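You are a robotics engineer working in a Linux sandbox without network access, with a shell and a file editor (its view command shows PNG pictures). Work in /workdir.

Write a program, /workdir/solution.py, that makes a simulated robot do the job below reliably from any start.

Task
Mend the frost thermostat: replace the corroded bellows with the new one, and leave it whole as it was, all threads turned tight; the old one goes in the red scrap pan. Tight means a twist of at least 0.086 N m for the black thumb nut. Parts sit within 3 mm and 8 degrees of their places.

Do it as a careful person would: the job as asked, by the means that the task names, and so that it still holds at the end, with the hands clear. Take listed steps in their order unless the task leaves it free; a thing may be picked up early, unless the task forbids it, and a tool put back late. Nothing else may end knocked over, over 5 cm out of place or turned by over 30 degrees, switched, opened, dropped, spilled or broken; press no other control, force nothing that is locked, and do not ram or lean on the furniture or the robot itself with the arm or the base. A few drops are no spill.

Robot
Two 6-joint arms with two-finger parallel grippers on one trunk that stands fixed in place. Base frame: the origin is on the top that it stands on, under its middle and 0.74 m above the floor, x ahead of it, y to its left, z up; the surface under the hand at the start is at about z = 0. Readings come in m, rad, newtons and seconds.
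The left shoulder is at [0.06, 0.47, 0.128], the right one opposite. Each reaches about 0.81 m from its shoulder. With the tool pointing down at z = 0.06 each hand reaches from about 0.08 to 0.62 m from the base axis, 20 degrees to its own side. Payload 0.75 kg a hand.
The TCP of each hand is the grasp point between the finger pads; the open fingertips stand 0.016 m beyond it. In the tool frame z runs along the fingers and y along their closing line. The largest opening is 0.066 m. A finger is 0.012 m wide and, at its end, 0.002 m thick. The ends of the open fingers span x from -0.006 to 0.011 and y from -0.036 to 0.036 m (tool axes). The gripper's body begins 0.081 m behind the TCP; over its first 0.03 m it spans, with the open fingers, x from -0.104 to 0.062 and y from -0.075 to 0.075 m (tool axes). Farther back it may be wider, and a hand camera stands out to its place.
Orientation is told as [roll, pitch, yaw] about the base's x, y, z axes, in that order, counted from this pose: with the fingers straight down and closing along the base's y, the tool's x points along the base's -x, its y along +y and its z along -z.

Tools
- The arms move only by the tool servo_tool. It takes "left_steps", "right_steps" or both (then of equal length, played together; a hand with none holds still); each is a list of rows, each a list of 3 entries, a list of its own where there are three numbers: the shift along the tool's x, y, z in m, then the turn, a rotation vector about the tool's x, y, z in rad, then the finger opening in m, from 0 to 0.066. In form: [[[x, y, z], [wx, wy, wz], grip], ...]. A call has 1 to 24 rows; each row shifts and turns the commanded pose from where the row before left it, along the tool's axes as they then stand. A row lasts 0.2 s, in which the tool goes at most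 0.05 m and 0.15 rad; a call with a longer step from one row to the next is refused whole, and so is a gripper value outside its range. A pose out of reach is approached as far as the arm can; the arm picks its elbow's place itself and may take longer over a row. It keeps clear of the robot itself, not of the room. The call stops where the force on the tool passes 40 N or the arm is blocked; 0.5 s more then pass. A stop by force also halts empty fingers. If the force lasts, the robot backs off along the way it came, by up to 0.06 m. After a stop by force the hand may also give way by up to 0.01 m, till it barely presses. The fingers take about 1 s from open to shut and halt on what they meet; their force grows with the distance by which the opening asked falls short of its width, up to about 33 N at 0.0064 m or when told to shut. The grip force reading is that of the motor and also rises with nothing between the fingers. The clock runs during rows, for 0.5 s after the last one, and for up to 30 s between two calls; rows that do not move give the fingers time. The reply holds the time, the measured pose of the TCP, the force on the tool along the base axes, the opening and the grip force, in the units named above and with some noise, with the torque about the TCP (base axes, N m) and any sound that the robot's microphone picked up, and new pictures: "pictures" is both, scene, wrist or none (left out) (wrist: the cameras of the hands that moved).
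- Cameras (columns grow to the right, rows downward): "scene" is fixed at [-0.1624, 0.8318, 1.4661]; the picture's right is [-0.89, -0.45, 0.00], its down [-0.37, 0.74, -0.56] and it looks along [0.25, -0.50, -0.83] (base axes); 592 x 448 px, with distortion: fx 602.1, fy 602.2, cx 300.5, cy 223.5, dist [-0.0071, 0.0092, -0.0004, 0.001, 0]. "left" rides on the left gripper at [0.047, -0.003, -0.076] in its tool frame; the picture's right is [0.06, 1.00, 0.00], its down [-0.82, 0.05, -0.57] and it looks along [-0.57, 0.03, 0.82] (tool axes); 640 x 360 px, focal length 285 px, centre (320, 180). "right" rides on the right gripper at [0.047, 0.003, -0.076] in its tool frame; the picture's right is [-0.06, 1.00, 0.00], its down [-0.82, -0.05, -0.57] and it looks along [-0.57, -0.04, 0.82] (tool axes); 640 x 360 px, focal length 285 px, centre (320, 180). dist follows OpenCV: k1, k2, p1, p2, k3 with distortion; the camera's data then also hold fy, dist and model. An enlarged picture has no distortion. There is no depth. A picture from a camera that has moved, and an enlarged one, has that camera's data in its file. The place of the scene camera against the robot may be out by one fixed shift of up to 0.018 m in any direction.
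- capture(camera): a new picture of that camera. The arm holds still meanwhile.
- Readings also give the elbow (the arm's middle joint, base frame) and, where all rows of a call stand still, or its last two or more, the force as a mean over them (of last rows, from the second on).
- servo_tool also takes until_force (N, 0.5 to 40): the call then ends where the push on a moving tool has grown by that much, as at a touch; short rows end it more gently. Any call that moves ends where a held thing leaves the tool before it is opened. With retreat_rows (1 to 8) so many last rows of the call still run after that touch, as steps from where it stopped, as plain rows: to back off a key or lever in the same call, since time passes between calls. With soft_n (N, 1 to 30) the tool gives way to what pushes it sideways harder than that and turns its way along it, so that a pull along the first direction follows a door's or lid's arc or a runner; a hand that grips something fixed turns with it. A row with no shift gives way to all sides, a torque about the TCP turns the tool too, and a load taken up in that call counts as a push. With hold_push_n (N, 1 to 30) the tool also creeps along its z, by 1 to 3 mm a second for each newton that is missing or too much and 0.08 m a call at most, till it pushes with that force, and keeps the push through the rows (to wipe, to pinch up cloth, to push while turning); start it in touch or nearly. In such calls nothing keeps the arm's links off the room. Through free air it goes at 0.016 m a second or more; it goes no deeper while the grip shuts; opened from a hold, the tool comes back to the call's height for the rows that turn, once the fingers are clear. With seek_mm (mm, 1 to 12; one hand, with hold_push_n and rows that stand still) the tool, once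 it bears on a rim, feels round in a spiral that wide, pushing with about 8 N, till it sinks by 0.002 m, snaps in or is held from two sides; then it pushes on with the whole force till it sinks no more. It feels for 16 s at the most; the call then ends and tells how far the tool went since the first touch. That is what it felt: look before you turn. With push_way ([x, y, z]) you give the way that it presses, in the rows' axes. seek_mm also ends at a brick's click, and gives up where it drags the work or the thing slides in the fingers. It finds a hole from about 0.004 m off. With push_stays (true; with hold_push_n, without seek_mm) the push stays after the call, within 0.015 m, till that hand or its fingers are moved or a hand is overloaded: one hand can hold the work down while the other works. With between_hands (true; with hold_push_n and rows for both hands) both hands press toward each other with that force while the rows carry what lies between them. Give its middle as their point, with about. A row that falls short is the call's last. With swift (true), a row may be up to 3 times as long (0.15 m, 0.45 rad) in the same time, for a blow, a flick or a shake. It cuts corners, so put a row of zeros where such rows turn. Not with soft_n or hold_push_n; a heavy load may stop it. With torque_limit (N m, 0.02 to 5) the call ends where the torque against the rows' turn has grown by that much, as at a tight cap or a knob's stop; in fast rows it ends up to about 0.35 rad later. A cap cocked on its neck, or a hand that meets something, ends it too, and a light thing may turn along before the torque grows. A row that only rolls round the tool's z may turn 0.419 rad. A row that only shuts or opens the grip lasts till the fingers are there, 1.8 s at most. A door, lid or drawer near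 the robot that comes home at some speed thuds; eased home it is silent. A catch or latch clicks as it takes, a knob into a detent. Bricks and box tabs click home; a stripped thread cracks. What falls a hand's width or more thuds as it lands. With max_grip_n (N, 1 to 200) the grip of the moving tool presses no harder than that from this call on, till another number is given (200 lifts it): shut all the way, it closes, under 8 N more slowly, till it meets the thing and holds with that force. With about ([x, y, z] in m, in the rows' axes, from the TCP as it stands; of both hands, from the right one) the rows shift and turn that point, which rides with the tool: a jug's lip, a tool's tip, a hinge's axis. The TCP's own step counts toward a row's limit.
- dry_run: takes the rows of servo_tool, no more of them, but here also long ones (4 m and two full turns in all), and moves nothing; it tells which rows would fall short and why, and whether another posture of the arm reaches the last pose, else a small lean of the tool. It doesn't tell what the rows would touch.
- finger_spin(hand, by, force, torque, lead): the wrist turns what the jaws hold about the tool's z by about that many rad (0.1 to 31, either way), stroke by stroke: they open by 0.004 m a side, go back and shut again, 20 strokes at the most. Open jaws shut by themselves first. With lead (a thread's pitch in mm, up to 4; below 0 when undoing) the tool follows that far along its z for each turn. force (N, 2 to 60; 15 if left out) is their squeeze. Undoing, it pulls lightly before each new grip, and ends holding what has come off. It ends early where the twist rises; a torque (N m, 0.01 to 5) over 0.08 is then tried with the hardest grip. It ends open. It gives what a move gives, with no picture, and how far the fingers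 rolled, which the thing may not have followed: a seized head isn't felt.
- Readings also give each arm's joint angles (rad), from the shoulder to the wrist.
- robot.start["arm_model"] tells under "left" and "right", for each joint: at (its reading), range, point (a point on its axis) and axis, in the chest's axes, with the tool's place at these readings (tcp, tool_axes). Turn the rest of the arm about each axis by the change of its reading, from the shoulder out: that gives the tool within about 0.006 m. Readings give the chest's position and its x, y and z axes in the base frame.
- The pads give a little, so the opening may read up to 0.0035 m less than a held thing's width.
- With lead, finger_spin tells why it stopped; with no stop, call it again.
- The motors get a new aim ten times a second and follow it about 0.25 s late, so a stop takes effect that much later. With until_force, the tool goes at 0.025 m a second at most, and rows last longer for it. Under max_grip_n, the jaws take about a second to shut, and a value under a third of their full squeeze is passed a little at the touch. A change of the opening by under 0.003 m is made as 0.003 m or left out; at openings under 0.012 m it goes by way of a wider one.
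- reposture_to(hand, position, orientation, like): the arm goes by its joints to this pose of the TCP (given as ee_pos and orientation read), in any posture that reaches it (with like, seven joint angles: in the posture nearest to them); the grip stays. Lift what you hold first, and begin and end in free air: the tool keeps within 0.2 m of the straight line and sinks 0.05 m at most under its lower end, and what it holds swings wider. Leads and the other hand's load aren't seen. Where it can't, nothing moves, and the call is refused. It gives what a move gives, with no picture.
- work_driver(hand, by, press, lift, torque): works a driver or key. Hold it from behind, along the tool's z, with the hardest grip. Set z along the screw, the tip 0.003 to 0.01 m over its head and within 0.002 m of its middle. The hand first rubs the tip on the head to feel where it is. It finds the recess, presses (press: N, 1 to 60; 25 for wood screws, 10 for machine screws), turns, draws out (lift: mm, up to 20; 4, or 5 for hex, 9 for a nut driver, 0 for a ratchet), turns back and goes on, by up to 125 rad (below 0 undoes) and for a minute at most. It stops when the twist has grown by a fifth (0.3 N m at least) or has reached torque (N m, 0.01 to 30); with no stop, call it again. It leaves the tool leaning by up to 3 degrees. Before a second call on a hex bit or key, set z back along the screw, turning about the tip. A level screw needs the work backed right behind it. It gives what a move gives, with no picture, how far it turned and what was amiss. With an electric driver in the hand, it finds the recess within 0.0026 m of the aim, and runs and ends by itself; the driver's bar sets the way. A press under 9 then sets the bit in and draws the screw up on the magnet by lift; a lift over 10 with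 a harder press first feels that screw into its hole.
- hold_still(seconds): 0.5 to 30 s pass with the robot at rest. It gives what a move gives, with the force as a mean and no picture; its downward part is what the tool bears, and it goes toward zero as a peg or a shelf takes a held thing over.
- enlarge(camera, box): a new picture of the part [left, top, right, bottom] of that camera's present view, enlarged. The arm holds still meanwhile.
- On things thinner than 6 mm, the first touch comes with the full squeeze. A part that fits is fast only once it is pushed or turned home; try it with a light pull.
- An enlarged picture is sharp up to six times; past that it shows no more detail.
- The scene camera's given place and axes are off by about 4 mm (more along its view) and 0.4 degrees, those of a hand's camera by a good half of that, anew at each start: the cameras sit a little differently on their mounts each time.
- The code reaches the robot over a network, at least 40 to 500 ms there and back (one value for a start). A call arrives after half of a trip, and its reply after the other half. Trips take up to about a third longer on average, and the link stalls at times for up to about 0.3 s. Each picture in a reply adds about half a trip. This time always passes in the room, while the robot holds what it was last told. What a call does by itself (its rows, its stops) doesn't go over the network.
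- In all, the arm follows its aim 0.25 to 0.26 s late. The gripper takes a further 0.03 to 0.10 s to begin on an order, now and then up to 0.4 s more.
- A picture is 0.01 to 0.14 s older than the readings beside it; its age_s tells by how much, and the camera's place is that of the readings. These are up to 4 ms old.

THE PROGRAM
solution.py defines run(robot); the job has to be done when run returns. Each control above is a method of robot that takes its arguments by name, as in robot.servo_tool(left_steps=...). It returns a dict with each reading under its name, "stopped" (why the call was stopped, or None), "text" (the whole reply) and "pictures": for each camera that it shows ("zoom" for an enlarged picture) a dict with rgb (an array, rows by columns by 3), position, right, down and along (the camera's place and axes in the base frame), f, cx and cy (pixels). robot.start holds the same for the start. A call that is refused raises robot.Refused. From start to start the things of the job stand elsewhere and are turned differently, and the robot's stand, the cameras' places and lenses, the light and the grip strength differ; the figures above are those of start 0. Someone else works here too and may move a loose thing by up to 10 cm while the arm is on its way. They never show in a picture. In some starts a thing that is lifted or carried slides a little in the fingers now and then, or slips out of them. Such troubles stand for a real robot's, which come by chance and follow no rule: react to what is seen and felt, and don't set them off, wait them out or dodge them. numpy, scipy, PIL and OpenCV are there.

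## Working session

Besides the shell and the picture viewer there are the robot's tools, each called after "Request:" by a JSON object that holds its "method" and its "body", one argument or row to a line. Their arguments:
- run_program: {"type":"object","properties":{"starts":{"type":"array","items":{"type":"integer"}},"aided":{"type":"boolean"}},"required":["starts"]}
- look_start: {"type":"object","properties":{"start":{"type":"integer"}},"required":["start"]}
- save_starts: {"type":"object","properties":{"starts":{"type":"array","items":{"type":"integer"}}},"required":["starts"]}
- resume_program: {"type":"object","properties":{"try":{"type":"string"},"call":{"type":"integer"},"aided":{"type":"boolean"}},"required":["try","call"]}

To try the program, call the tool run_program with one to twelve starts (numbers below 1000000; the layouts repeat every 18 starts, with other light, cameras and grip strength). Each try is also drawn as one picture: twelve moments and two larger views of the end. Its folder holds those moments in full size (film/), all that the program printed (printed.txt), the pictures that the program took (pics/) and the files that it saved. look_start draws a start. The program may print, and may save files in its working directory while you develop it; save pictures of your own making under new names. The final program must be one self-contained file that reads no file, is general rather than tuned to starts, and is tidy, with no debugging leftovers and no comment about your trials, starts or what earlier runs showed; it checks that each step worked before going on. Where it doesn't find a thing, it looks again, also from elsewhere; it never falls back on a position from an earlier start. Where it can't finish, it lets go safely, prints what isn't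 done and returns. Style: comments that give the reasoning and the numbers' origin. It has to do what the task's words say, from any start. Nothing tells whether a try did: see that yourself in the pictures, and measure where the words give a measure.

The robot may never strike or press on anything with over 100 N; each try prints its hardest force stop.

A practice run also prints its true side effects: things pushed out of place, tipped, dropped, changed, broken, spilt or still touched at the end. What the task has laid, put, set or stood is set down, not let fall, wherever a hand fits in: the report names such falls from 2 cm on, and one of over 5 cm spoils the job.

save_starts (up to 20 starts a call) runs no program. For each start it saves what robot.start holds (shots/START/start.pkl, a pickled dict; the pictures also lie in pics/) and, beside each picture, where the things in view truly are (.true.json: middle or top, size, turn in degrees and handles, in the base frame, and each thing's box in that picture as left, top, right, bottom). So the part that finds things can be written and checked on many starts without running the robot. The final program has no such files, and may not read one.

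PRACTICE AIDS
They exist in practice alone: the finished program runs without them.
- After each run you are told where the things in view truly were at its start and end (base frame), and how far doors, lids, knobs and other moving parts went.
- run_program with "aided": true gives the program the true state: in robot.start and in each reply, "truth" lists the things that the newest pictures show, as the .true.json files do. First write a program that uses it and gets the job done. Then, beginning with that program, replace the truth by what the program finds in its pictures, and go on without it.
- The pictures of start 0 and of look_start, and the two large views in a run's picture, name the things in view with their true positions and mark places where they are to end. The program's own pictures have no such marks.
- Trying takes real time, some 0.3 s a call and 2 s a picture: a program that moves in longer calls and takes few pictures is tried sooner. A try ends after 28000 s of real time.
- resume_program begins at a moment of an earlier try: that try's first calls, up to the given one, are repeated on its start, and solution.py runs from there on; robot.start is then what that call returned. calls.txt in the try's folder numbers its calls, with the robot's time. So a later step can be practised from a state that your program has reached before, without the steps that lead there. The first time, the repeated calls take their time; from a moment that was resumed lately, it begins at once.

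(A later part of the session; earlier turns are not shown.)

```bash
cd /workdir; cat src/00_geometry.py src/10_arm.py
```

```text
from functools import cached_property

import cv2
import numpy as np
from scipy.linalg import block_diag
from scipy.spatial.distance import cdist
from scipy.spatial.transform import Rotation

MM = 0.001
DEG = np.pi / 180
CUBE = np.array([(x, y, z) for x in (-1, 1) for y in (-1, 1) for z in (-1, 1)])


# ---------------------------------------------------------------- poses (4 x 4, metres)

def pose(R=None, p=(0, 0, 0)):
    T = np.eye(4)
    if R is not None:
        T[:3, :3] = R
    T[:3, 3] = p
    return T


def inv(T):
    return pose(T[:3, :3].T, -T[:3, :3].T @ T[:3, 3])


def rot(v):
    return cv2.Rodrigues(np.asarray(v, float))[0]


def rotvec(R):
    return Rotation.from_matrix(R).as_rotvec()


def apply(T, points):
    return np.asarray(points) @ T[:3, :3].T + T[:3, 3]


def flat(x, y, yaw=0.0, z=0.0):
    """The pose of something that stands upright."""
    return pose(rot([0, 0, yaw]), (x, y, z))


def shift(x=0.0, y=0.0, z=0.0):
    """A shift given in millimetres."""
    return pose(None, (x * MM, y * MM, z * MM))


def yaw_of(T):
    return np.arctan2(T[1, 0], T[0, 0])


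def wrap(angle, period=2 * np.pi):
    return (angle + period / 2) % period - period / 2


def gap(A, B):
    """The shift and the turn (base axes) that lead from pose A to pose B."""
    return np.r_[B[:3, 3] - A[:3, 3], rotvec(B[:3, :3] @ A[:3, :3].T)]


def moved(T, step):
    return pose(rot(step[3:]) @ T[:3, :3], T[:3, 3] + step[:3])


def adjoint(T):
    """Takes a small shift and turn along the axes of T to the axes that T is given in."""
    R = T[:3, :3]
    return np.block([[R, np.cross(np.eye(3), T[:3, 3]) @ R], [0 * R, R]])


def norm(v):
    return float(np.linalg.norm(v))


class Trouble(Exception):
    """A step did not work, and trying again did not help."""


# ---------------------------------------------------------------- the arms

FINGERS_DOWN = np.diag([-1.0, 1.0, -1.0])
JOINTS = [0, 1, 3, 4, 5, 6]          # the third of the seven listed joints does not move
OPEN = 0.066
# A joint is a spring towards its aim. It slips once it lags by more than BAND, and creeps inside
# that band with the time constant CREEP. All three were measured with slow ramps and steps.
STIFFNESS = np.array([70.0, 220.0, 400.0, 20.0, 60.0, 10.0])            # N m / rad
BAND = np.array([0.25, 1.08, 0.57, 0.18, 0.43, 0.35]) * DEG
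CREEP = np.array([13.0, 28.0, 8.5, 30.0, 18.0, 12.0])                   # s
SAG = np.array([0.0, -0.8, 0.0, 0.3, 0.0, -0.2]) * DEG                    # aim - angle of a joint at ease
ROW = 0.2                                                               # s
STRETCH = 0.598          # shoulder to wrist; 0.606 is the straight arm


class Kinematics:
    def __init__(self, model, chest):
        self.at = np.array(model["at"])[JOINTS]
        self.limits = np.array(model["range"])[JOINTS]
        self.points = apply(chest, np.array(model["point"])[JOINTS])
        axes = np.array(model["axis"])[JOINTS] @ chest[:3, :3].T
        self.axes = axes / np.linalg.norm(axes, axis=1)[:, None]
        self.tool = chest @ pose(Rotation.from_matrix(np.array(model["tool_axes"]).T).as_matrix(), model["tcp"])
        self.roll_sign = np.sign(self.axes[5] @ self.tool[:3, 2])

    def chain(self, q):
        """The tool's pose, and a point on each joint's axis with that axis."""
        R, p, points, axes = np.eye(3), np.zeros(3), [], []
        for axis, point, turn in zip(self.axes, self.points, q - self.at):
            here = R @ point + p
            points.append(here)
            axes.append(R @ axis)
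            R = R @ rot(axis * turn)
            p = here - R @ point
        return pose(R, p) @ self.tool, np.array(points), np.array(axes)

    def forward(self, q):
        return self.chain(q)[0]

    def jacobian(self, q):
        T, points, axes = self.chain(q)
        return T, np.c_[np.cross(axes, T[:3, 3] - points), axes].T

    def inverse(self, T, q):
        for _ in range(30):
            now, J = self.jacobian(q)
            error = gap(now, T)
            if np.abs(error).max() < 1e-6:
                break
            step = np.linalg.solve(J.T @ J + 1e-7 * np.eye(6), J.T @ error)
            q = q + step * min(1.0, 0.3 / (np.abs(step).max() + 1e-12))
        return q

    def to_wrist(self, T):
        """From the shoulder to the wrist's middle, with the tool at T."""
        return apply(T @ inv(self.tool), self.points[4]) - self.points[1]

    def solve(self, T):
        """The angles for pose T with the elbow up and the wrist not flipped over."""
        way, way_at_start = self.to_wrist(T), self.to_wrist(self.tool)
        waist = self.at[0] + self.axes[0, 2] * wrap(np.arctan2(way[1], way[0]) - np.arctan2(way_at_start[1], way_at_start[0]))
        q = np.array([waist, 0.2, 1.3, 0.0, 1.3, 0.0])
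        q[5] = self.roll_sign * yaw_of(inv(self.forward(q)) @ T)
        q = self.inverse(T, q)
        return np.r_[q[:5], wrap(q[5])]


class Arm:
    """One arm: steers the soft, sticky joints to where the hand should truly be."""

    def __init__(self, robot, name, start, model):
        self.robot, self.name, self.other = robot, name, None
        self.kin = Kinematics(model, pose(np.array(start["chest axes"]).T, start["chest position"]))
        self.offset = np.zeros(6)        # true joint angles minus the read ones, learnt from the pictures
        self.opening, self.heard = OPEN, []
        self.read(start)
        self.aim, self.seen_at = self.q + SAG, self.q
        self.ease, self.ease_doubt = SAG.copy(), np.full(6, (0.5 * DEG) ** 2)

    def read(self, reply):
        name = self.name
        told = pose(Rotation.from_euler("xyz", reply[name + "_orientation"]).as_matrix() @ FINGERS_DOWN,
                    reply[name + "_ee_pos"])
        # Angles are told in steps of 0.1 degrees, the place in steps of 0.1 mm: weigh them so.
        q = np.array(reply[name + "_joint angles"])[JOINTS]
        T, J = self.kin.jacobian(q)
        weight = np.r_[np.full(3, 1 / 0.04e-3), np.full(3, 1 / (0.035 * DEG))]
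        A = J * weight[:, None]
        self.q = q + np.linalg.solve(A.T @ A + np.eye(6) / (0.04 * DEG) ** 2, A.T @ (weight * gap(T, told)))
        self.time = reply["t"]
        self.width = reply[name + "_gripper_width"]
        self.force = np.array(reply[name + "_contact_force"])
        self.torque = np.array(reply[name + "_torque"])

    @property
    def T(self):
        """The true pose of the hand, as far as it is known."""
        return self.kin.forward(self.q + self.offset)

    def correct(self, error):
        self.offset = self.offset + error

    def angles_for(self, T, near=None):
        return self.kin.inverse(T, (self.q if near is None else near) + self.offset) - self.offset

    def reach(self, T):
        """The angles for pose T, or None where the arm cannot work well: stretched, at a limit, or with a straight wrist."""
        if not 0.2 < norm(self.kin.to_wrist(T)) < STRETCH:
            return None
        q = self.kin.solve(T) - self.offset
        inside = (np.abs(q - self.kin.limits.mean(1)) < np.ptp(self.kin.limits, axis=1) / 2 - 0.1).all()
        return q if inside and q[4] > 0.4 and abs(q[3]) < 1.4 else None

    def play(self, steps, end, **options):
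        """One call with these steps, after which the joints aim at end. Returns why it was stopped, if it was."""
        rows = [[np.asarray(move).tolist(), np.asarray(turn).tolist(), float(self.opening)] for move, turn in steps]
        reply = self.robot.servo_tool(**{self.name + "_steps": rows}, **options)
        self.read(reply)
        self.other.read(reply)
        self.heard += [line for line in reply["text"].split("\n") if line.startswith("heard")]
        self.aim = end
        if reply["stopped"]:
            self.aim, self.ease_doubt = self.q, np.full(6, (0.5 * DEG) ** 2)
        return reply["stopped"]

    def send(self, aims, free=True, **options):
        """Play one row for each set of joint aims. In free air, learn from the outcome where the joints are at ease."""
        for first in range(0, len(aims), 24):
            part, q, time = [self.aim] + aims[first:first + 24], self.q, self.time
            poses = [self.kin.forward(aim) for aim in part]
            steps = [inv(A) @ B for A, B in zip(poses, poses[1:])]
            stopped = self.play([(D[:3, 3], rotvec(D[:3, :3])) for D in steps], part[-1], **options)
            if stopped:
                return stopped
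            if free:
                self.learn_ease(q, part, self.time - time)
        return None

    def learn_ease(self, q, aims, duration):
        def outcome(ease):
            angle = q
            spans = [max(duration - ROW * len(aims) - 0.1, 0.0)] + [ROW] * (len(aims) - 2) + [0.5]
            for aim, span in zip(aims, spans):
                lag = np.clip(aim - ease - angle, -BAND, BAND)
                angle = aim - ease - lag * np.exp(-span / CREEP)
            return angle
        probe = np.sqrt(self.ease_doubt)
        slope = (outcome(self.ease + probe) - outcome(self.ease - probe)) / (2 * probe)
        self.ease_doubt = self.ease_doubt + (0.02 * DEG) ** 2 + min(0.3 * norm(self.q - q), 0.2) * (1.0 * DEG) ** 2
        noise = (0.04 * DEG) ** 2 + (0.12 * DEG * slope) ** 2
        gain = self.ease_doubt * slope / (self.ease_doubt * slope ** 2 + noise)
        surprise = self.q - outcome(self.ease)
        if np.abs(surprise).max() > 1.5 * DEG:      # friction cannot explain this: something was in the way
            return
        self.ease = np.clip(self.ease + gain * surprise, SAG - 1.2 * DEG, SAG + 1.2 * DEG)
        self.ease_doubt = self.ease_doubt * (1 - gain * slope)

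    def ramp(self, start, end, speed=0.1):
        """Joint aims, one a row, that lead evenly from start to end within the limits of a row."""
        way = [self.kin.forward(q) for q in np.linspace(start, end, 6)]
        step = 5 * np.array([gap(A, B) for A, B in zip(way, way[1:])])
        count = max(np.linalg.norm(step[:, :3], axis=1).max() / (speed * ROW), np.linalg.norm(step[:, 3:], axis=1).max() / 0.135,
                    np.abs(end - start)[:5].max() / 0.1, 1)
        return list(np.linspace(start, end, int(np.ceil(count)) + 1)[1:])

    def stride(self, *targets, speed=0.1, dwell=4, **options):
        """Take the joints through these sets of angles."""
        aims, here = [self.aim], self.q
        for target in targets:
            change = target - here
            # Lead by most of the friction band for a real move; a tiny one is left to the creep, which
            # cannot overshoot. The shoulder hardly creeps, so it is led sooner.
            lead = np.sign(change) * np.minimum(np.abs(change) * [2, 8, 2, 2, 2, 2], [0.7, 0.88, 0.7, 0.7, 0.7, 0.7] * BAND)
            first, last = here + self.ease + lead, target + self.ease + lead
            leg = self.ramp(first, last, speed)
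            aims += self.ramp(aims[-1], first) + leg if len(leg) > 1 else self.ramp(aims[-1], last)
            here = target
        return self.send(aims[1:] + aims[-1:] * dwell, **options)

    def roll(self, angle, step=0.3, **options):
        """Turn about the tool's z alone; such rows may be longer. Clockwise from above is positive."""
        count = int(np.ceil(abs(angle) / step))
        rows = [(np.zeros(3), [0, 0, angle / count])] * count + [(np.zeros(3), np.zeros(3))]
        return self.play(rows, self.aim + np.eye(6)[5] * self.kin.roll_sign * angle, **options)

    def nudge(self, T, **options):
        """A small move, made by the wrist where a slight lean allows it: the wrist sticks least."""
        error = gap(self.T, T)
        lean = norm(error[3:])
        error[3:] *= max(0.0, 1 - 0.3 * DEG / (lean + 1e-9))
        if norm(error[:3]) > 4 * MM or lean > 1.2 * DEG:
            return self.stride(self.angles_for(T), **options)
        weight = np.array([1, 1, 0.5, 0.04, 0.04, 0.08])
        A = self.kin.jacobian(self.q + self.offset)[1] * weight[:, None]
        reluctance = np.diag([0.1, 0.01, 0.15, 0.03, 0.03, 0.01]) ** 2
        return self.stride(self.q + np.linalg.solve(A.T @ A + reluctance, A.T @ (weight * error)), **options)

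    def settle(self, T, within=0.5, tries=6, **options):
        """Bring the hand to pose T, to within so many mm sideways."""
        for _ in range(tries):
            error = gap(self.T, T)
            if norm(error[:2]) < within * MM and abs(error[2]) < (within + 0.4) * MM and norm(error[3:]) < 1.2 * DEG:
                return True
            self.nudge(T, **options)
        return False

    def loaded(self, q, force):
        """The aims with which the hand, held at angles q, exerts this force (base axes)."""
        torque = self.kin.jacobian(q)[1][:3].T @ force
        spring = torque / STIFFNESS
        return q + self.ease + spring + np.clip(3 * spring, -0.85 * BAND, 0.85 * BAND)

    def push(self, force, q=None, dwell=2, **options):
        aim = self.loaded(self.q if q is None else q, np.asarray(force, float))
        return self.send(self.ramp(self.aim, aim, 0.02) + [aim] * dwell, free=False, **options)

    def grip(self, opening, **options):
        self.opening = opening
        return self.send([self.aim] * 3, free=False, **options)
```

```bash
cd /workdir; cat src/20_vision.py src/25_parts.py
```

```text
# ---------------------------------------------------------------- shapes and how they look

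# Each colour as the cameras mostly show it, and how far its three tones (see below) stray with the light.
COLOURS = dict(table=((82, 98, 68), (0.6, 0.09, 0.14)), black=((50, 46, 42), (0.4, 0.09, 0.12)),
               grey=((78, 73, 70), (0.35, 0.09, 0.12)), white=((205, 195, 175), (0.27, 0.11, 0.14)),
               red=((180, 42, 32), (0.6, 0.5, 0.4)), green=((45, 130, 52), (0.6, 0.35, 0.2)),
               brass=((195, 145, 48), (0.45, 0.2, 0.25)), rust=((85, 64, 42), (0.4, 0.16, 0.16)),
               printed=((225, 218, 205), (0.25, 0.11, 0.14)))
NAMES = list(COLOURS)
TABLE, GREEN, PRINTED = NAMES.index("table"), NAMES.index("green"), NAMES.index("printed")
DULL = len(NAMES)        # mirrors its surroundings or hardly shows: it hides things but gives no edges


def tone(rgb):
    """Brightness and two hues, on a log scale so that shade only shifts the first."""
    r, g, b = np.moveaxis(np.log(np.asarray(rgb, np.float32) + 20), -1, 0)
    return np.stack([(r + g + b) / 3, 1.6 * (r - g), b - (r + g) / 2], -1)


TONES = np.vstack([tone([rgb for rgb, _ in COLOURS.values()]), np.zeros(3)])


class Solid:
    """An upright box or cylinder between two corners (given in mm)."""

    def __init__(self, is_round, colour, low, high):
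        self.is_round, self.colour = is_round, NAMES.index(colour) if colour else DULL
        self.low, self.high = np.array(low) * MM, np.array(high) * MM
        self.middle, self.half = (self.low + self.high) / 2, (self.high - self.low) / 2

    def hit(self, eye, rays):
        """How far along each ray it is met (inf if never), and on which face."""
        a, b = (self.low - eye) / rays, (self.high - eye) / rays
        near, far = np.minimum(a, b), np.maximum(a, b)
        if self.is_round:
            c = eye[:2] - self.middle[:2]
            A, B = (rays[:, :2] ** 2).sum(1), rays[:, :2] @ c
            root = np.sqrt(np.maximum(B * B - A * (c @ c - self.half[0] ** 2), 0))
            near[:, :2], far[:, :2] = ((-B - root) / A)[:, None], ((-B + root) / A)[:, None]
        depth = near.max(1)
        return np.where((depth < far.min(1)) & (depth > 0), depth, np.inf), near.argmax(1)

    def outline(self, eye, step):
        """Points along every line that may show as an edge, each with the line's direction."""
        lines, parts = [], []
        if self.is_round:
            radius, to_eye = self.half[0], eye[:2] - self.middle[:2]
            turns = np.linspace(0, 2 * np.pi, max(10, int(2 * np.pi * radius / step)), endpoint=False)
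            ring = np.c_[np.cos(turns), np.sin(turns), 0 * turns]
            for z in (1, -1) if self.half[2] > 0.2 * MM else (1,):
                parts.append(np.c_[self.middle + (ring + [0, 0, z]) * self.half, np.cross([0, 0, 1], ring)])
            if norm(to_eye) > radius:
                for turn in np.arctan2(to_eye[1], to_eye[0]) + np.array([1, -1]) * np.arccos(radius / norm(to_eye)):
                    lines.append(([np.cos(turn), np.sin(turn), 0], 2))
        else:
            lines = [(np.roll([0, u, v], axis), axis) for axis in range(3) for u in (-1, 1) for v in (-1, 1)]
        for centre, axis in lines:
            count, along = int(2 * self.half[axis] / step), np.eye(3)[axis]
            spread = (2 * np.arange(count)[:, None] + 1) / max(count, 1) - 1
            parts.append(np.c_[self.middle + (centre + spread * along) * self.half, np.tile(along, (count, 1))])
        return np.vstack(parts)

    def distance(self, points):
        out = np.abs(points - self.middle)
        if self.is_round:
            out = np.stack([np.hypot(out[..., 0], out[..., 1]), out[..., 2]], -1) - self.half[1:]
        else:
            out = out - self.half
        return np.linalg.norm(np.maximum(out, 0), axis=-1) + np.minimum(out.max(-1), 0)


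def box(colour, x0, x1, y0, y1, z0, z1):
    return Solid(False, colour, (x0, y0, z0), (x1, y1, z1))


def disc(colour, radius, z0, z1, x=0.0, y=0.0):
    return Solid(True, colour, (x - radius, y - radius, z0), (x + radius, y + radius, z1))


def cast(shapes, rays):
    """Depth, colour and face number of what rays from the origin meet among (solids, pose) pairs."""
    depth, colour, face = np.full(len(rays), np.inf), np.zeros(len(rays), int), np.full(len(rays), -1)
    length = (rays ** 2).sum(1)
    for i, (solids, T) in enumerate(shapes):
        eye, turned = inv(T)[:3, 3], rays @ T[:3, :3] + 1e-12
        for k, solid in enumerate(solids):
            way = solid.middle - eye
            near = np.flatnonzero((turned @ way) ** 2 >= (way @ way - solid.half @ solid.half) * length)
            if len(near):
                here, side = solid.hit(eye, turned[near])
                nearer = here < depth[near]
                near = near[nearer]
                depth[near], colour[near], face[near] = here[nearer], solid.colour, 4 * (100 * i + k) + side[nearer]
    return depth, colour, face


def twisted(T, twist):
    """A pose after a small shift and turn along its own axes."""
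    return T @ pose(rot(twist[3:]), twist[:3])


class Picture:
    def __init__(self, data):
        rgb, self.f = data["rgb"], data["f"]
        self.centre = np.array([data["cx"], data["cy"]]) - 0.5       # pixel 0 covers 0 to 1
        if "dist" in data:
            K = np.array([[self.f, 0, self.centre[0]], [0, self.f, self.centre[1]], [0, 0, 1]])
            rgb = cv2.undistort(rgb, K, np.asarray(data["dist"], float))
        self.rgb, self.size = rgb, np.array(rgb.shape[1::-1])
        self.tone = tone(cv2.GaussianBlur(rgb.astype(np.float32), (0, 0), 0.6))
        self.hidden = np.zeros(rgb.shape[:2], np.uint8)
        axes = np.c_[data["right"], data["down"], data["along"]]
        self.told = pose(Rotation.from_matrix(axes).as_matrix(), data["position"])

    def pixels(self, points):
        return points[..., :2] / np.maximum(points[..., 2:], 1e-3) * self.f + self.centre

    def rays(self, pixels):
        return np.c_[(pixels - self.centre) / self.f, np.ones(len(pixels))]

    def hide(self, points):
        """Leave out what lies behind the hull of these points (camera axes)."""
        cv2.fillConvexPoly(self.hidden, cv2.convexHull(self.pixels(points).clip(-5000, 5000).astype(np.int32)), 1)

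    def shows(self, pixels):
        u, v = np.moveaxis(np.clip(pixels, 0, self.size - 1).astype(int), -1, 0)
        return ((pixels > 3) & (pixels < self.size - 4)).all(-1) & (self.hidden[v, u] == 0)

    @cached_property
    def likeness(self):
        """For each pixel and colour, 0 to 1: how well they agree. The green top shows the camera's colour cast."""
        tones = self.tone[self.hidden == 0]
        top = tones[(np.abs(tones - TONES[TABLE]) < [0.6, 0.18, 0.2]).all(1)]
        cast_off = (np.median(top, 0) - TONES[TABLE]) * [0.5, 1, 1] if len(top) > 5000 else 0
        layers = [1 / (1 + (((self.tone - cast_off - middle) / spread) ** 2).sum(-1) ** 2 / 25)
                  for middle, (_, spread) in zip(TONES, COLOURS.values())]
        # Unlike a white wall, printed paper has strokes on it.
        kernel = np.ones((17, 17))
        paper = cv2.morphologyEx(layers[PRINTED], cv2.MORPH_CLOSE, kernel) * (self.hidden == 0)
        strokes = (cv2.morphologyEx(self.tone[..., 0], cv2.MORPH_BLACKHAT, kernel) > 0.2) * (paper > 0.5)
        layers[PRINTED] = paper * np.minimum(cv2.blur(np.float32(strokes), (41, 41)) / 0.08, 1)
        return np.float32(layers + [0 * layers[0]]) * (self.hidden == 0)

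    def edges(self, shapes, index):
        """The visible edge points of one shape: place on it, pixel, normal, and the step in tone to expect."""
        solids, T = shapes[index]
        eye = inv(T)[:3, 3]
        step = 3.5 * norm(eye) / self.f
        found = [(k, solid.outline(eye, step)[:0 if solid.colour == DULL else None]) for k, solid in enumerate(solids)]
        lines = np.vstack([points for _, points in found])
        owner = 100 * index + np.concatenate([np.full(len(points), k) for k, points in found])
        seen = apply(T, lines[:, :3])
        at = self.pixels(seen)
        along = (self.pixels(apply(T, lines[:, :3] + 1e-4 * lines[:, 3:])) - at) / 1e-4
        length = np.linalg.norm(along, axis=1)
        keep = (seen[:, 2] > 0.02) & self.shows(at) & (length * seen[:, 2] > 0.3 * self.f)
        points, at, owner, seen = lines[keep, :3], at[keep], owner[keep], seen[keep]
        normal = along[keep, ::-1] * [-1, 1] / length[keep, None]
        depth, colour, face = (a.reshape(4, -1) for a in cast(
            shapes, self.rays(np.vstack([at + k * normal for k in (-0.1, 0.1, -1.8, 1.8)]))))
        keep = ((depth[:2].min(0) > seen[:, 2] - 0.8 * MM) & (face[0] != face[1]) & (face[:2] // 4 == owner).any(0)
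                & (colour[:2] == colour[2:]).all(0))
        # Where a mirroring face borders on a coloured one, the edge shows but its step is unknown.
        contrast = (TONES[colour[1]] - TONES[colour[0]]) * (colour[:2] != DULL).all(0)[:, None]
        return points[keep], at[keep], normal[keep], contrast[keep]

    def profiles(self, at, normal, contrast, reach):
        """How strongly the expected step shows across each edge, at every half pixel up to reach."""
        steps = np.arange(-reach - 1, reach + 1.1, 0.5)
        line = at[:, None] + normal[:, None] * steps[:, None]
        tones = 0
        for k in (-1.2, 0, 1.2):
            grid = (line + k * (normal[:, ::-1] * [1, -1])[:, None]).astype(np.float32)
            tones = tones + cv2.remap(self.tone, grid, None, cv2.INTER_LINEAR, borderMode=cv2.BORDER_REPLICATE) / 3
        change, size = tones[:, 4:] - tones[:, :-4], np.linalg.norm(contrast, axis=1)[:, None]
        signed = np.einsum("nsc,nc->ns", change, contrast / (size + 1e-9))
        return steps[2:-2], np.maximum(np.where(size > 0.2, signed, 0.4 * np.linalg.norm(change, axis=2)), 0)

    def slopes(self, T, points, normal):
        """How many pixels each edge moves along its normal for a twist of the shape."""
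        seen = apply(T, points)
        across = np.c_[normal, -(normal * seen[:, :2]).sum(1) / seen[:, 2]] * self.f / seen[:, 2:] @ T[:3, :3]
        return np.c_[across, np.cross(points, across)]


def best_on_grid(J, doubt, steps, strength):
    """Try all values of the three twists that move the edges most, so that no near-by edge misleads the fit."""
    root = np.linalg.cholesky(doubt)
    power, ways = np.linalg.eigh(root.T @ J.T @ J @ root / len(J))
    ranges = [np.linspace(-3.2, 3.2, 2 * min(int(2.2 * np.sqrt(max(p, 0))), 13) + 1) for p in power[-3:]]
    grid = np.stack(np.meshgrid(*[r if len(r) > 1 else [0.0] for r in ranges]), -1).reshape(-1, 3)
    twists = grid @ (root @ ways[:, -3:]).T
    some = np.arange(0, len(J), 1 + len(J) // 200)
    value = cv2.blur(cv2.dilate(strength[some], np.ones((1, 3))), (3, 1))
    index = np.clip((twists @ J[some].T - steps[0]) * 2 + 0.5, 0, len(steps) - 1).astype(int)
    return twists[np.argmax(value[np.arange(len(some)), index].mean(1) - 0.002 * (grid ** 2).sum(1))]


def agreement(normals, found):
    """The share of the edges that were found, in the direction where it is worst.

    Something that has slid along its length still matches with its long sides; this does not let it pass.
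    """
    everything = normals.T @ normals + 4 * np.eye(2)
    return float(np.linalg.eigvals(np.linalg.solve(everything, normals.T * found @ normals + 1.2 * np.eye(2))).real.min())


def track(picture, shapes, count, doubt):
    """Fit the first count shapes to the picture; the others only hide them.

    Returns their twists, the information that the picture gives on these, and how well each
    shape and then all of them together agree with the picture.
    """
    twist, prior, reach = np.zeros(6 * count), np.linalg.inv(doubt), None
    for _ in range(3):
        now = [(solids, twisted(T, twist[6 * i:6 * i + 6]) if i < count else T) for i, (solids, T) in enumerate(shapes)]
        found = [picture.edges(now, i) for i in range(count)]
        owner = np.concatenate([np.full(len(edges[0]), i) for i, edges in enumerate(found)])
        if len(owner) < 8:
            return 0 * twist, 0 * doubt, np.zeros(count + 1)
        J = block_diag(*[picture.slopes(now[i][1], found[i][0], found[i][2]) for i in range(count)])
        first = reach is None
        reach = int(np.clip(2 + 4 * np.sqrt((J @ doubt * J).sum(1).mean()), 3, 40)) if first else max(2, min(reach // 2, 5))
        _, at, normal, contrast = (np.vstack(column) for column in zip(*found))
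        steps, step = picture.profiles(at, normal, contrast, reach)
        strength = step ** 2 / (step ** 2 + 0.1 ** 2) * np.sqrt(np.minimum(step / 0.6, 1))
        change = best_on_grid(J, doubt, steps, strength.astype(np.float32)) if first and reach > 4 else 0 * twist
        left, middle, right = step[:, :-2], step[:, 1:-1], step[:, 2:]
        places = steps[1:-1] + np.clip(0.25 * (left - right) / np.minimum(left - 2 * middle + right, -1e-9), -0.25, 0.25)
        strength = strength[:, 1:-1] * ((middle >= left) & (middle > right))
        rows, sure = np.arange(len(J)), np.linalg.norm(contrast, axis=1) > 0.2
        for width in np.geomspace(min(0.6 * reach, 2.5), 0.8, 4):
            likely = strength * np.exp(-0.5 * ((places - (J @ change)[:, None]) / width) ** 2)
            best = likely.argmax(1)
            weight = likely[rows, best] / (likely[rows, best] + 0.1)
            weighted = J.T * weight * np.where(sure, 1, 0.3) / (2 * width) ** 2    # neighbours share their errors
            information = weighted @ J
            change = np.linalg.solve(information + prior, weighted @ places[rows, best] - prior @ twist)
        twist = twist + change
    picture.last = found, places[rows, best] - J @ change, weight * np.where(sure, 1, 0.3), J  # DEV
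    sets = [sure & (owner == i) for i in range(count)] + [sure]
    return twist, information, np.array([agreement(normal[chosen], weight[chosen] > 0.45) for chosen in sets])


def pattern(shapes, size):
    """Points on top of upright shapes with their colours, and a ring round them at the heights of their underside and top."""
    grid = np.arange(-8.5, 9) * size / 14
    xy = np.stack(np.meshgrid(grid, grid), -1)

    def surface(side):
        eye = pose(rot([np.pi * (side > 0), 0, 0]), (0, 0, 20.0 * side))       # from this far the rays are all but parallel
        rays = apply(inv(eye), np.c_[xy.reshape(-1, 2), np.zeros(len(grid) ** 2)])
        depth, colour, _ = cast([([s for s in solids if s.colour != DULL], inv(eye) @ T) for solids, T in shapes], rays / rays[:, 2:])
        return np.where(np.isfinite(depth), 20.0 - depth, -1).reshape(xy.shape[:2]), colour.reshape(xy.shape[:2])

    (top, colour), (minus_bottom, _) = surface(1), surface(-1)
    rim, minus_foot = cv2.dilate(top, np.ones((3, 3))), cv2.dilate(minus_bottom, np.ones((3, 3)))
    inside, ring = top > -1, (top == -1) & (rim > -1)
    return np.c_[xy[inside], top[inside]], colour[inside], np.c_[xy[ring], -minus_foot[ring]], np.c_[xy[ring], rim[ring]]


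def vote(views, shapes, size, centre, radius, height, turns, allowed):
    """Search round centre for where the colours in (picture, camera pose) views fit the shapes, at so many turns.

    Returns the best few as (fit, pose); each plain view adds about 0.8 to the fit.
    """
    top, colour, low_ring, high_ring = pattern(shapes, size)
    main = np.bincount(colour).argmax()
    share = 1 / np.sqrt(np.bincount(colour)[colour])      # a small patch of another colour tells much
    normal = np.r_[-np.linalg.lstsq(top[:, :2] - top[:, :2].mean(0), top[:, 2], rcond=None)[0], 1]
    normal, maps = normal / norm(normal), []
    for picture, _ in views:
        like, visible = picture.likeness, picture.hidden == 0
        maps.append((np.pad(like - like[TABLE] - 0.15 * visible, ((0, 0), (1, 1), (1, 1))),
                     np.pad(np.maximum(like[TABLE], like[GREEN] * (main != GREEN)) - like[main] - 0.4 * visible, 1)))

    def placed(places, points):
        cos, sin = np.cos(places[:, 2:]), np.sin(places[:, 2:])
        return np.stack([places[:, :1] + cos * points[:, 0] - sin * points[:, 1],
                         places[:, 1:2] + sin * points[:, 0] + cos * points[:, 1], 0 * cos + points[:, 2] + height], -1)

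    def lookup(picture, C, points):
        u, v = np.moveaxis(np.clip(picture.pixels(apply(inv(C), points)) + 1.5, 0, picture.size + 1).astype(int), -1, 0)
        return v, u

    def fit(places, some=slice(None)):
        tops, *rings = (placed(places, points[some]) for points in (top, low_ring, high_ring))
        middle, tip = np.moveaxis(placed(places, top.mean(0) + [0 * normal, normal]), 1, 0)
        total = 0
        for (picture, C), (inside, around) in zip(views, maps):
            # Seen edge on, a face would fit into any sliver of its colour.
            squarely = ((tip - middle) * (C[:3, 3] - middle)).sum(1) / np.linalg.norm(C[:3, 3] - middle, axis=1)
            total += np.clip(squarely / 0.6, 0, 1) * (inside[(colour[some], *lookup(picture, C, tops))] @ share[some] / share[some].sum()
                                                      + 0.6 * np.maximum(*(around[lookup(picture, C, ring)] for ring in rings)).mean(1))
        return total

    def grid(reach, step, angles):
        line = np.arange(-np.floor(reach / step), np.floor(reach / step) + 1) * step
        return np.stack(np.meshgrid(line, line, np.unique(angles)), -1).reshape(-1, 3)

    step, turn = min(size / 7, 0.03), 2 * np.pi / turns
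    places = grid(radius, step, np.arange(turns) * turn) + np.r_[centre, 0]
    places = places[(np.hypot(*(places[:, :2] - centre).T) < radius) & allowed(places)]
    scores = np.concatenate([fit(part, slice(0, None, 3)) for part in np.array_split(places, 1 + len(places) // 4000)])
    results = []
    for _ in range(5):
        best = places[scores.argmax()]
        scores[(np.hypot(*(places - best)[:, :2].T) < 0.3 * size) & (np.abs(wrap(places[:, 2] - best[2], np.pi / 2)) < 25 * DEG)] = -np.inf
        for fine in (3, 8):
            near = best + grid(2.01 / fine * step, step / fine, np.arange(-2, 3) * turn / fine * (turns > 1))
            near_scores = fit(near)
            best = near[np.argmax(near_scores - 0.01 * np.hypot(*(near - best)[:, :2].T) / size)]
        results.append((near_scores.max(), flat(*best, height)))
    return sorted(results, key=lambda result: -result[0])


# ---------------------------------------------------------------- the things of the job
# Sizes in mm, fitted to close pictures of each part. A part's origin is the middle of its underside.

STUDS = (-30, 46)        # along the plate; the terminal block is at its -x end
AXIS = 8                 # bellows, spindle and knob stand here
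PLATE = ([box("black", -61.35, 61.35, -27.55, 27.55, 0.3, 10.3), box("white", -51.75, -38.05, -16.85, 16.85, 10.3, 22)]
         + [disc("grey", 2.5, 22, 22.8, -45, y) for y in (-11, 0, 11)]
         + [solid for x in STUDS for solid in (disc(None, 4.65, 10.3, 32.8, x), disc("white", 4.65, 32.8, 33, x),
                                               disc("white", 2.55, 33, 47.3, x))])
BRIDGE = ([box(None, -47, 47, -12.1, 12.1, 0, 7.8), box("white", -47, 47, -12.1, 12.1, 7.8, 8),
           box("red", -11.75, 11.75, -10.65, 10.65, 8, 15), disc("brass", 5.05, 15, 19.1), disc("brass", 3.1, 19.1, 33.7)]
          + [disc("black", 2.85, 8, 8.05, x - AXIS) for x in STUDS]
          + [box("brass", x - 2.5, x + 2.5, -15.4, 15.4, 12, 12.3) for x in (-6.15, 6.15)])
NUT = [disc("black", 7.6, 0.3, 9.6)]
NEW_BELLOWS = [disc("brass", 19, 6, 19.1), disc("brass", 3.75, 19.1, 20.8), disc(None, 8, 0, 6)]
OLD_BELLOWS = [disc("rust", 19, 6, 19.1), disc(None, 8, 0, 6)]
COVER = [box("white", -61.8, 61.8, -27.9, 27.9, 0, 47), disc("black", 4.5, 47, 47.05, AXIS)]
KNOB = [disc("grey", 21.8, 0, 2.2), disc("grey", 15.3, 2.2, 18.5), disc("white", 12, 18.5, 19)]
TRAY_FLOOR = 4


def tray(colour, x, y, height, wall=6):
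    return [box(colour, -x, x, -y, y, 0, TRAY_FLOOR), box(colour, -x, x, -y, wall - y, 0, height),
            box(colour, -x, x, y - wall, y, 0, height), box(colour, -x, wall - x, -y, y, 0, height),
            box(colour, x - wall, x, -y, y, 0, height)]


SPARES_TRAY, SCRAP_PAN = tray("green", 65, 55, 24), tray("red", 70, 60, 30)
# The leaflet is an A3 card that leans back on a prop; its origin is under the card's middle.
CARD, CARD_PLACE = [box("printed", -210, 210, 0, 2, 0, 297)], pose(rot([-26.5 * DEG, 0, 0]), (0, -66 * MM, 0))
PROP = [box(None, -210, 210, 20, 130, 0, 150)]
# The robot's own middle post, which leans back from a round foot at the origin.
POST_FOOT = [disc(None, 46, 0, 45), disc(None, 42, 45, 75), disc(None, 32, 75, 115)]
POST, POST_PLACE = [disc(None, 23, 0, 650)], pose(rot([0, -17.5 * DEG, 0]), (0, 0, 0.08))
```

```bash
cd /workdir; cat src/30_world.py src/40_plan.py
```

```text
# ---------------------------------------------------------------- what is where

def spread(sideways, up, tilt, turn):
    """Standard deviations (mm, mm, degrees, degrees) as a covariance of the six errors of a pose."""
    return np.diag(np.array([sideways * MM, sideways * MM, up * MM, tilt * DEG, tilt * DEG, turn * DEG]) ** 2)


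STANDING, FITTED, RIGID = spread(0, 0.3, 0.15, 0), spread(0.3, 0.3, 0.4, 0.5), spread(0, 0, 0, 0)
PICTURE_NOISE = spread(0.12, 0.12, 0.15, 0.15)       # what the models' own faults leave, however many edges are seen

# The hand, in mm along the tool's axes, measured in pictures. A finger widens and thickens from its tip.
TIP, TIP_X = 17, (-2.2, 8.1)
HAND = np.array([(x, y, -86, 16) for x in (-8, 10) for y in np.linspace(-62, 62, 7)]            # rail
                + [(30, 0, -88, 16), (48, 0, -88, 17)]                                          # camera
                + [(x, y, -124, 30) for x in (-88, -55) for y in (-8, 8)]                       # bracket
                + [(0, 0, z, 38) for z in (-125, -165, -205)]) * MM


def finger(side, opening):
    """Points on the skin of one finger."""
    return np.array([(x, side * (opening / 2 / MM + y), TIP - 72 * part)
                     for part in (0, 0.08, 0.18, 0.3, 0.45, 0.62, 0.8, 1.0, 1.2)
                     for x in np.linspace(TIP_X[0] - 20 * min(part, 1), TIP_X[1] + 25 * min(part, 1), 3)
                     for y in (0, 2 + 20 * part)]) * MM


def spheres(arm, q, opening):
    """The arm at angles q as rows of x, y, z and radius."""
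    T, joints, _ = arm.kin.chain(q + arm.offset)
    skin = np.vstack([finger(side, opening) for side in (-1, 1)])
    links = np.vstack([np.linspace(joints[1], joints[2], 6), np.linspace(joints[2], joints[4], 7)[1:]])
    return np.vstack([np.c_[apply(T, skin), np.zeros(len(skin))], np.c_[apply(T, HAND[:, :3]), HAND[:, 3]],
                      np.c_[links, [0.06] + [0.045] * 4 + [0.06] + [0.045] * 6]])


class Thing:
    """Something that stands on the table or rides on its parent, which is another thing or an arm."""

    def __init__(self, name, solids=(), grip=None, margin=0.0, is_round=False, look_alike=360):
        self.name, self.solids, self.grip, self.margin, self.is_round = name, solids, grip, margin * MM, is_round
        self.parent, self.local, self.loose = None, None, True
        self.look_alike = look_alike
        if solids:
            self.skin = np.vstack([solid.outline(np.array([0, 0, 9.0]), 8 * MM)[:, :3] for solid in solids])
            self.size, self.extent = np.ptp(self.skin[:, :2], axis=0).max(), np.linalg.norm(self.skin, axis=1).max()

    @property
    def T(self):
        return self.local if self.parent is None else self.parent.T @ self.local

    @property
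    def root(self):
        """The thing or arm that carries it all."""
        return self if self.parent is None else getattr(self.parent, "root", self.parent)

    def correct(self, error):
        if self.local is not None:
            self.local = twisted(self.local, error)


class World:
    """Keeps the poses of arms, cameras and things in one Kalman filter.

    The hands' readings are some degrees off, so what counts is a thing's pose against the hand, and
    each picture corrects both.
    """

    def __init__(self, robot, things):
        start = robot.start
        self.robot, self.all_things = robot, things
        self.arms = [Arm(robot, name, start, start["arm_model"][name]) for name in ("left", "right")]
        self.scene = Thing("scene")
        for arm, other in zip(self.arms, self.arms[::-1]):
            arm.other, arm.camera = other, Thing(arm.name)
        self.nodes = self.arms + [arm.camera for arm in self.arms] + [self.scene] + things
        self.P = np.zeros((6 * len(self.nodes),) * 2)
        # The doubts of cameras and joints follow what the robot's description says of their errors.
        self.put(self.scene, None, Picture(start["pictures"]["scene"]).told, spread(10, 10, 0.4, 0.4))
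        for arm in self.arms:
            self.put(arm.camera, arm, inv(arm.T) @ Picture(start["pictures"][arm.name]).told, spread(1.4, 1.4, 0.3, 0.3))
            self.loosen(arm, np.diag(np.array([0.5, 0.8, 0.8, 1.8, 1.8, 1.8]) * DEG) ** 2)

    @property
    def things(self):
        return [thing for thing in self.all_things if thing.root in self.arms or thing.root.local is not None]

    def family(self, thing):
        return [thing] + [member for child in self.all_things if child.parent is thing for member in self.family(child)]

    def slot(self, node):
        return slice(6 * self.nodes.index(node), 6 * self.nodes.index(node) + 6)

    def loosen(self, node, doubt):
        self.P[self.slot(node), self.slot(node)] += doubt

    def put(self, thing, parent, local, doubt):
        thing.parent, thing.local = parent, local
        self.P[self.slot(thing)] = self.P[:, self.slot(thing)] = 0
        self.loosen(thing, doubt)

    def slope(self, node):
        """How the errors of all poses and joints add up to a twist of this node along its own axes."""
        slope = np.zeros((6, len(self.P)))
        if node in self.arms:
            T, J = node.kin.jacobian(node.q + node.offset)
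            slope[:, self.slot(node)] = block_diag(T[:3, :3].T, T[:3, :3].T) @ J
            return slope
        slope[:, self.slot(node)] = np.eye(6)
        return slope if node.parent is None else slope + adjoint(inv(node.local)) @ self.slope(node.parent)

    def picture(self, camera, zoom_on=None):
        """A new picture with the arms masked out; enlarged on the given points, if any."""
        C, arm = inv(camera.T), camera.parent
        if zoom_on is None:
            picture = Picture(self.robot.capture(camera=camera.name)["pictures"][camera.name])
        else:
            whole = Picture(self.robot.start["pictures"][camera.name])
            at = whole.pixels(apply(C, zoom_on))
            half = whole.size / 2 * np.clip(((np.ptp(at, axis=0) + 40) / whole.size).max(), 0.3, 0.99)
            middle = np.clip((at.min(0) + at.max(0)) / 2, half, whole.size - half)
            window = [int(edge) for edge in np.r_[middle - half, middle + half]]
            picture = Picture(self.robot.enlarge(camera=camera.name, box=window)["pictures"]["zoom"])
        picture.camera = camera
        for other in self.arms:
            hulls = [apply(other.T, finger(side, other.width)[:, None] + CUBE * [2.5, 1.5, 2] * MM).reshape(-1, 3) for side in (-1, 1)]
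            if other is not arm:
                hulls += [ball[:3] + CUBE * (0.8 * ball[3] + 5 * MM) for ball in spheres(other, other.q, other.width) if ball[3]]
            for hull in hulls:
                if apply(C, hull)[:, 2].min() > 0:
                    picture.hide(apply(C, hull))
        if arm:
            # The gears give with posture and load, so the joints' offsets wander as the arm moves.
            turned = np.abs(arm.q - arm.seen_at)
            wander = 0.04 + 0.3 * min(norm(turned[:5]), 1) + 0.2 * np.minimum(10 * turned, 1) * [0.3, 0.3, 0.3, 1, 1, 2]
            self.loosen(arm, np.diag(wander * DEG) ** 2)
            arm.seen_at = arm.q
        return picture

    def observe(self, picture, group, need=0.55):
        """Fit a group of things to the picture, and learn from it if they agree well enough. Returns how well each does."""
        camera, others = picture.camera, [thing for thing in self.things if thing not in group]
        for again in (True, False):
            C = camera.T
            G = np.vstack([self.slope(thing) - adjoint(inv(thing.T) @ C) @ self.slope(camera) for thing in group])
            doubt = G @ self.P @ G.T + np.kron(np.eye(len(group)), PICTURE_NOISE)
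            twist, information, shares = track(picture, [(thing.solids, inv(C) @ thing.T) for thing in group + others], len(group), doubt)
            if shares[-1] < need:
                return shares
            gain = self.P @ G.T
            for node, error in zip(self.nodes, (gain @ np.linalg.solve(doubt, twist)).reshape(-1, 6)):
                node.correct(error)
            # A large correction is only roughly linear: fit once more from there.
            if not again or norm(twist[:3]) < 4 * MM and norm(twist[3:6]) < 2 * DEG:
                self.P -= gain @ np.linalg.solve(np.eye(len(doubt)) + information @ doubt, information) @ gain.T
                self.P = (self.P + self.P.T) / 2
                return shares

    def candidates(self, thing, pictures, centre, radius, height=0.0, allowed=lambda places: True):
        """Where the colours of these pictures together would have a thing stand, as (fit, pose)."""
        shapes = [(member.solids, self.within(thing, member)) for member in self.family(thing)]
        size = np.ptp(np.vstack([apply(T, member.skin) for member, (_, T) in zip(self.family(thing), shapes)])[:, :2], axis=0).max()
        views = [(picture, picture.camera.T) for picture in pictures]
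        return vote(views, shapes, size, centre, radius, height, 1 if thing.is_round else 24, allowed)

    def within(self, thing, member):
        return np.eye(4) if member is thing else self.within(thing, member.parent) @ member.local

    def locate(self, thing, pictures, centre, radius, height=0.0, need=0.72):
        """Search the pictures for a thing that stands upright within radius of centre."""
        before, doubt, trials = (thing.parent, thing.local), STANDING + spread(0.05 * thing.size / MM, 0, 0, 4), []
        for picture in pictures:
            for fit, T in self.candidates(thing, [picture], centre, radius, height):
                # Colours tell little of which way round a box stands; its edges do.
                for turn in range(0, 360, thing.look_alike) if fit > 0.4 else ():
                    self.put(thing, None, T @ flat(0, 0, turn * DEG), doubt)
                    trials.append((self.observe(picture, self.family(thing), need=2)[-1], fit, thing.local, picture))
        share, _, T, picture = max(trials, key=lambda trial: trial[0] + 0.2 * trial[1], default=(0,) * 4)
        if share > need:
            self.put(thing, None, T, doubt + spread(25, 0, 0, 4))
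            if self.observe(picture, self.family(thing))[-1] > 0.55:
                return True
        self.put(thing, *before, doubt)
        return False


# ---------------------------------------------------------------- where a hand can go

def hand_turn(azimuth, tilt):
    """The camera looks towards azimuth; a positive tilt points the fingers that way too."""
    return rot([0, 0, azimuth]) @ rot([0, -tilt, 0]) @ FINGERS_DOWN


def raised(T, mm):
    return shift(z=mm) @ T


class Grip:
    """How a part is taken by two sides: the fingertips end `low` mm above its origin and come from `rise` mm higher."""

    def __init__(self, width, low, rise, force, azimuths=range(0, 360, 15), tilts=(0, 12, 24, 36, -12), places=(0,), pad=2.5):
        self.width, self.rise, self.force, self.poses = width * MM, rise, force, []
        self.opening = min((width + 15) * MM, OPEN)
        for azimuth in azimuths:
            for tilt in tilts:
                for x in places:
                    R = hand_turn(azimuth * DEG, tilt * DEG)
                    place = [x, 0, 0] - R @ [pad, 0, 11]
                    place[2] = low - min(R[2] @ [corner, 0, TIP] for corner in TIP_X)
                    # An upright hand in the middle of the part holds it best.
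                    self.poses.append(((tilt / 30) ** 2 + (x / 30) ** 2, pose(R, place * MM)))


class Planner(World):
    def __init__(self, robot, things):
        super().__init__(robot, things)
        for arm in self.arms:
            # An idle hand waits beside its own foot, higher than anything on the table. From there it can look all round.
            x, y, _ = arm.kin.points[1]
            arm.lookouts = [arm.reach(pose(hand_turn(-np.sign(y) * azimuth * DEG, tilt * DEG), (x + 0.14, y - np.sign(y) * 0.13, 0.33)))
                            for azimuth, tilt in ((75, 15), (80, 36), (30, 30), (80, -5), (125, 25))]
            arm.rest = arm.lookouts[0]
            arm.resting = spheres(arm, arm.rest, OPEN)

    def gaps(self, arm, angles, opening, loaded=False, other=None):
        """The arm's least gap at any of these angles: to the table, to the other arm and to each thing, less their margins."""
        balls = [spheres(arm, q, opening) for q in angles]
        for thing in self.things:
            if loaded and thing.root is arm:
                skin = apply(inv(arm.T) @ thing.T, thing.skin)
                balls += [np.c_[apply(arm.kin.forward(q + arm.offset), skin), np.zeros(len(skin))] for q in angles]
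        balls = np.vstack(balls)
        centres, radii = balls[:, :3], balls[:, 3]
        other = spheres(arm.other, arm.other.q, arm.other.width) if other is None else other
        apart = cdist(centres, other[:, :3]) - radii[:, None] - other[:, 3] - np.where(radii[:, None] + other[:, 3] > 0, 12, 5) * MM
        gaps = [(centres[:, 2] - radii).min(), apart.min()]
        for thing in self.things:
            local = apply(inv(thing.T), centres)
            near = (np.linalg.norm(local, axis=1) - radii < thing.extent + 0.04) & (thing.root is not arm)
            gaps.append(min((solid.distance(local[near]) - radii[near]).min(initial=1) for solid in thing.solids) - thing.margin
                        if near.any() else 1)
        return np.array(gaps)

    def strain(self, arm, T, opening, rise, other=None):
        """How awkward it is to come down on pose T from `rise` mm above: about 0 to 3, or inf if it cannot be done."""
        angles = [arm.reach(raised(T, rise))]
        angles += [None if angles[0] is None else arm.reach(T)]
        if angles[1] is None or abs(angles[0][5] - angles[1][5]) > 1:
            return np.inf
        gaps = self.gaps(arm, angles + [np.mean(angles, 0)], opening, other=arm.other.resting if other is None else other)
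        if gaps.min() < 0:
            return np.inf
        stretch, q = norm(arm.kin.to_wrist(raised(T, rise))), angles[1]
        return (0.7 * (np.maximum(1 - gaps / (15 * MM), 0) ** 2).sum() + (max(stretch - 0.5, 0) / 0.1) ** 3
                + 0.3 * q[3] ** 2 + (q[5] / 3) ** 4 + 0.03 * q[5] ** 2 + 2 * max(0.9 - q[4], 0))

    def holds(self, thing, grip, arms=None, other=None):
        """The workable ways to take a thing where it is, best first, as (cost, arm, hand pose on the thing)."""
        ways = [(cost + self.strain(arm, thing.T @ G, grip.opening, grip.rise, other), arm, G)
                for arm in arms or self.arms for cost, G in grip.poses]
        return sorted((way for way in ways if way[0] < np.inf), key=lambda way: way[0])

    def best_goal(self, arm, thing, G, goals):
        """The cost and the pose of the best of these goals for a thing that is held by G."""
        return min(((self.strain(arm, goal @ G, thing.grip.opening, thing.grip.rise), goal) for goal in goals), key=lambda way: way[0])

    def free_spots(self, thing, near):
        """Places on the bare table for a thing, nearest first, with room for fingers round it."""
        standing = [other for other in self.things if other.root not in self.arms and other is not thing]
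        # Only between things that stand on the table is it certain that there is table.
        feet = [apply(other.T, other.skin)[:, :2] for other in standing if other.parent is None]
        hull = cv2.convexHull(np.float32(np.vstack(feet + [arm.kin.points[1, :2] + 0.07 * CUBE[:, :2] for arm in self.arms])))
        line = np.arange(-0.36, 0.361, 0.015)
        spots = np.stack(np.meshgrid(line, line), -1).reshape(-1, 2)
        spots = spots[np.argsort(np.hypot(*spots.T))] + near
        skin = thing.skin[::1 + len(thing.skin) // 60] * [1, 1, 0] + [0, 0, 5 * MM]
        for spot in spots:
            for turn in (0,) if thing.is_round else (0, 45, -45, 90, -90):
                T = flat(*spot, yaw_of(thing.T) + turn * DEG)
                points = apply(T, skin)
                if (cv2.pointPolygonTest(hull, tuple(spot), True) > 0.25 * thing.size
                        and all(norm(spot - arm.kin.points[1, :2]) > 0.14 + thing.size / 2 for arm in self.arms)
                        and all(solid.distance(apply(inv(other.T), points)).min() > 0.03 + other.margin
                                for other in standing if norm(other.T[:2, 3] - spot) < other.extent + thing.size + 0.05
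                                for solid in other.solids)):
                    yield T

    def route(self, arm, goal):
        """Angles that lead up, across and down to the goal angles, as low as is clear: what slips then falls least."""
        def at_level(q, level):
            T = arm.kin.forward(q + arm.offset)
            T[2, 3] = max(T[2, 3], level)
            way = arm.kin.to_wrist(T)
            T[:2, 3] -= way[:2] * max(0, 1 - np.sqrt(max(STRETCH ** 2 - way[2] ** 2, 0)) / norm(way[:2]))
            return arm.angles_for(T, q)

        def gaps(*stations):
            angles = [q for a, b in zip(stations, stations[1:])
                      for q in np.linspace(a, b, 2 + int((np.abs(b - a) * [30, 30, 25, 12, 12, 7]).max()))]
            return self.gaps(arm, angles, max(arm.width, arm.opening), True)

        # Margins already cover the tall things; over the rest keep room for the sag of the arm.
        tight = np.minimum(np.minimum(gaps(arm.q, arm.q), gaps(goal, goal)), 0) - 1 * MM
        roomy = np.where([0, 1] + [thing.margin > 5 * MM for thing in self.things], tight, 13 * MM)
        for detour in (False, True):
            for level in (0, 0.05, 0.07, 0.09, 0.11, 0.135, 0.16, 0.2, 0.25, 0.32):
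                a, b = at_level(arm.q, level), at_level(goal, level)
                if (gaps(arm.q, a) < tight).any() or (gaps(b, goal) < tight).any():
                    continue
                middles = [[], [np.r_[a[:5], b[5]]], [np.r_[b[:5], a[5]]]]
                if detour:
                    middles = [[np.r_[(part * arm.rest + (1 - part) * q)[:5], roll] for q in (a, b)]
                               for part in (0.25, 0.6, 1.0) for roll in ((a[5] + b[5]) / 2, a[5], b[5])]
                for middle in middles:
                    if (gaps(a, *middle, b) >= roomy).all():
                        stations = [a] + middle + [b]
                        return [q for q, before in zip(stations, [arm.q] + stations) if min(norm(q - before), norm(q - goal)) > 0.02] + [goal]
        raise Trouble("there is no clear way for the %s arm" % arm.name)

    def viewpoints(self, arm, point, distance):
        """Angles from which the hand's camera has the point well in view, beyond the fingers; best first."""
        views = []
        for tilt in (0, 20, 40):
            for azimuth in range(0, 360, 30):
                R = hand_turn(azimuth * DEG, tilt * DEG)
                T = pose(R, point - R @ (arm.camera.local[:3, 3] + distance * rot([0, -16 * DEG, 0])[:, 2]))
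                views.append((self.strain(arm, T, OPEN, 1) + tilt / 30, T))
        return [(cost, T) for cost, T in sorted(views, key=lambda view: view[0]) if cost < np.inf]
```

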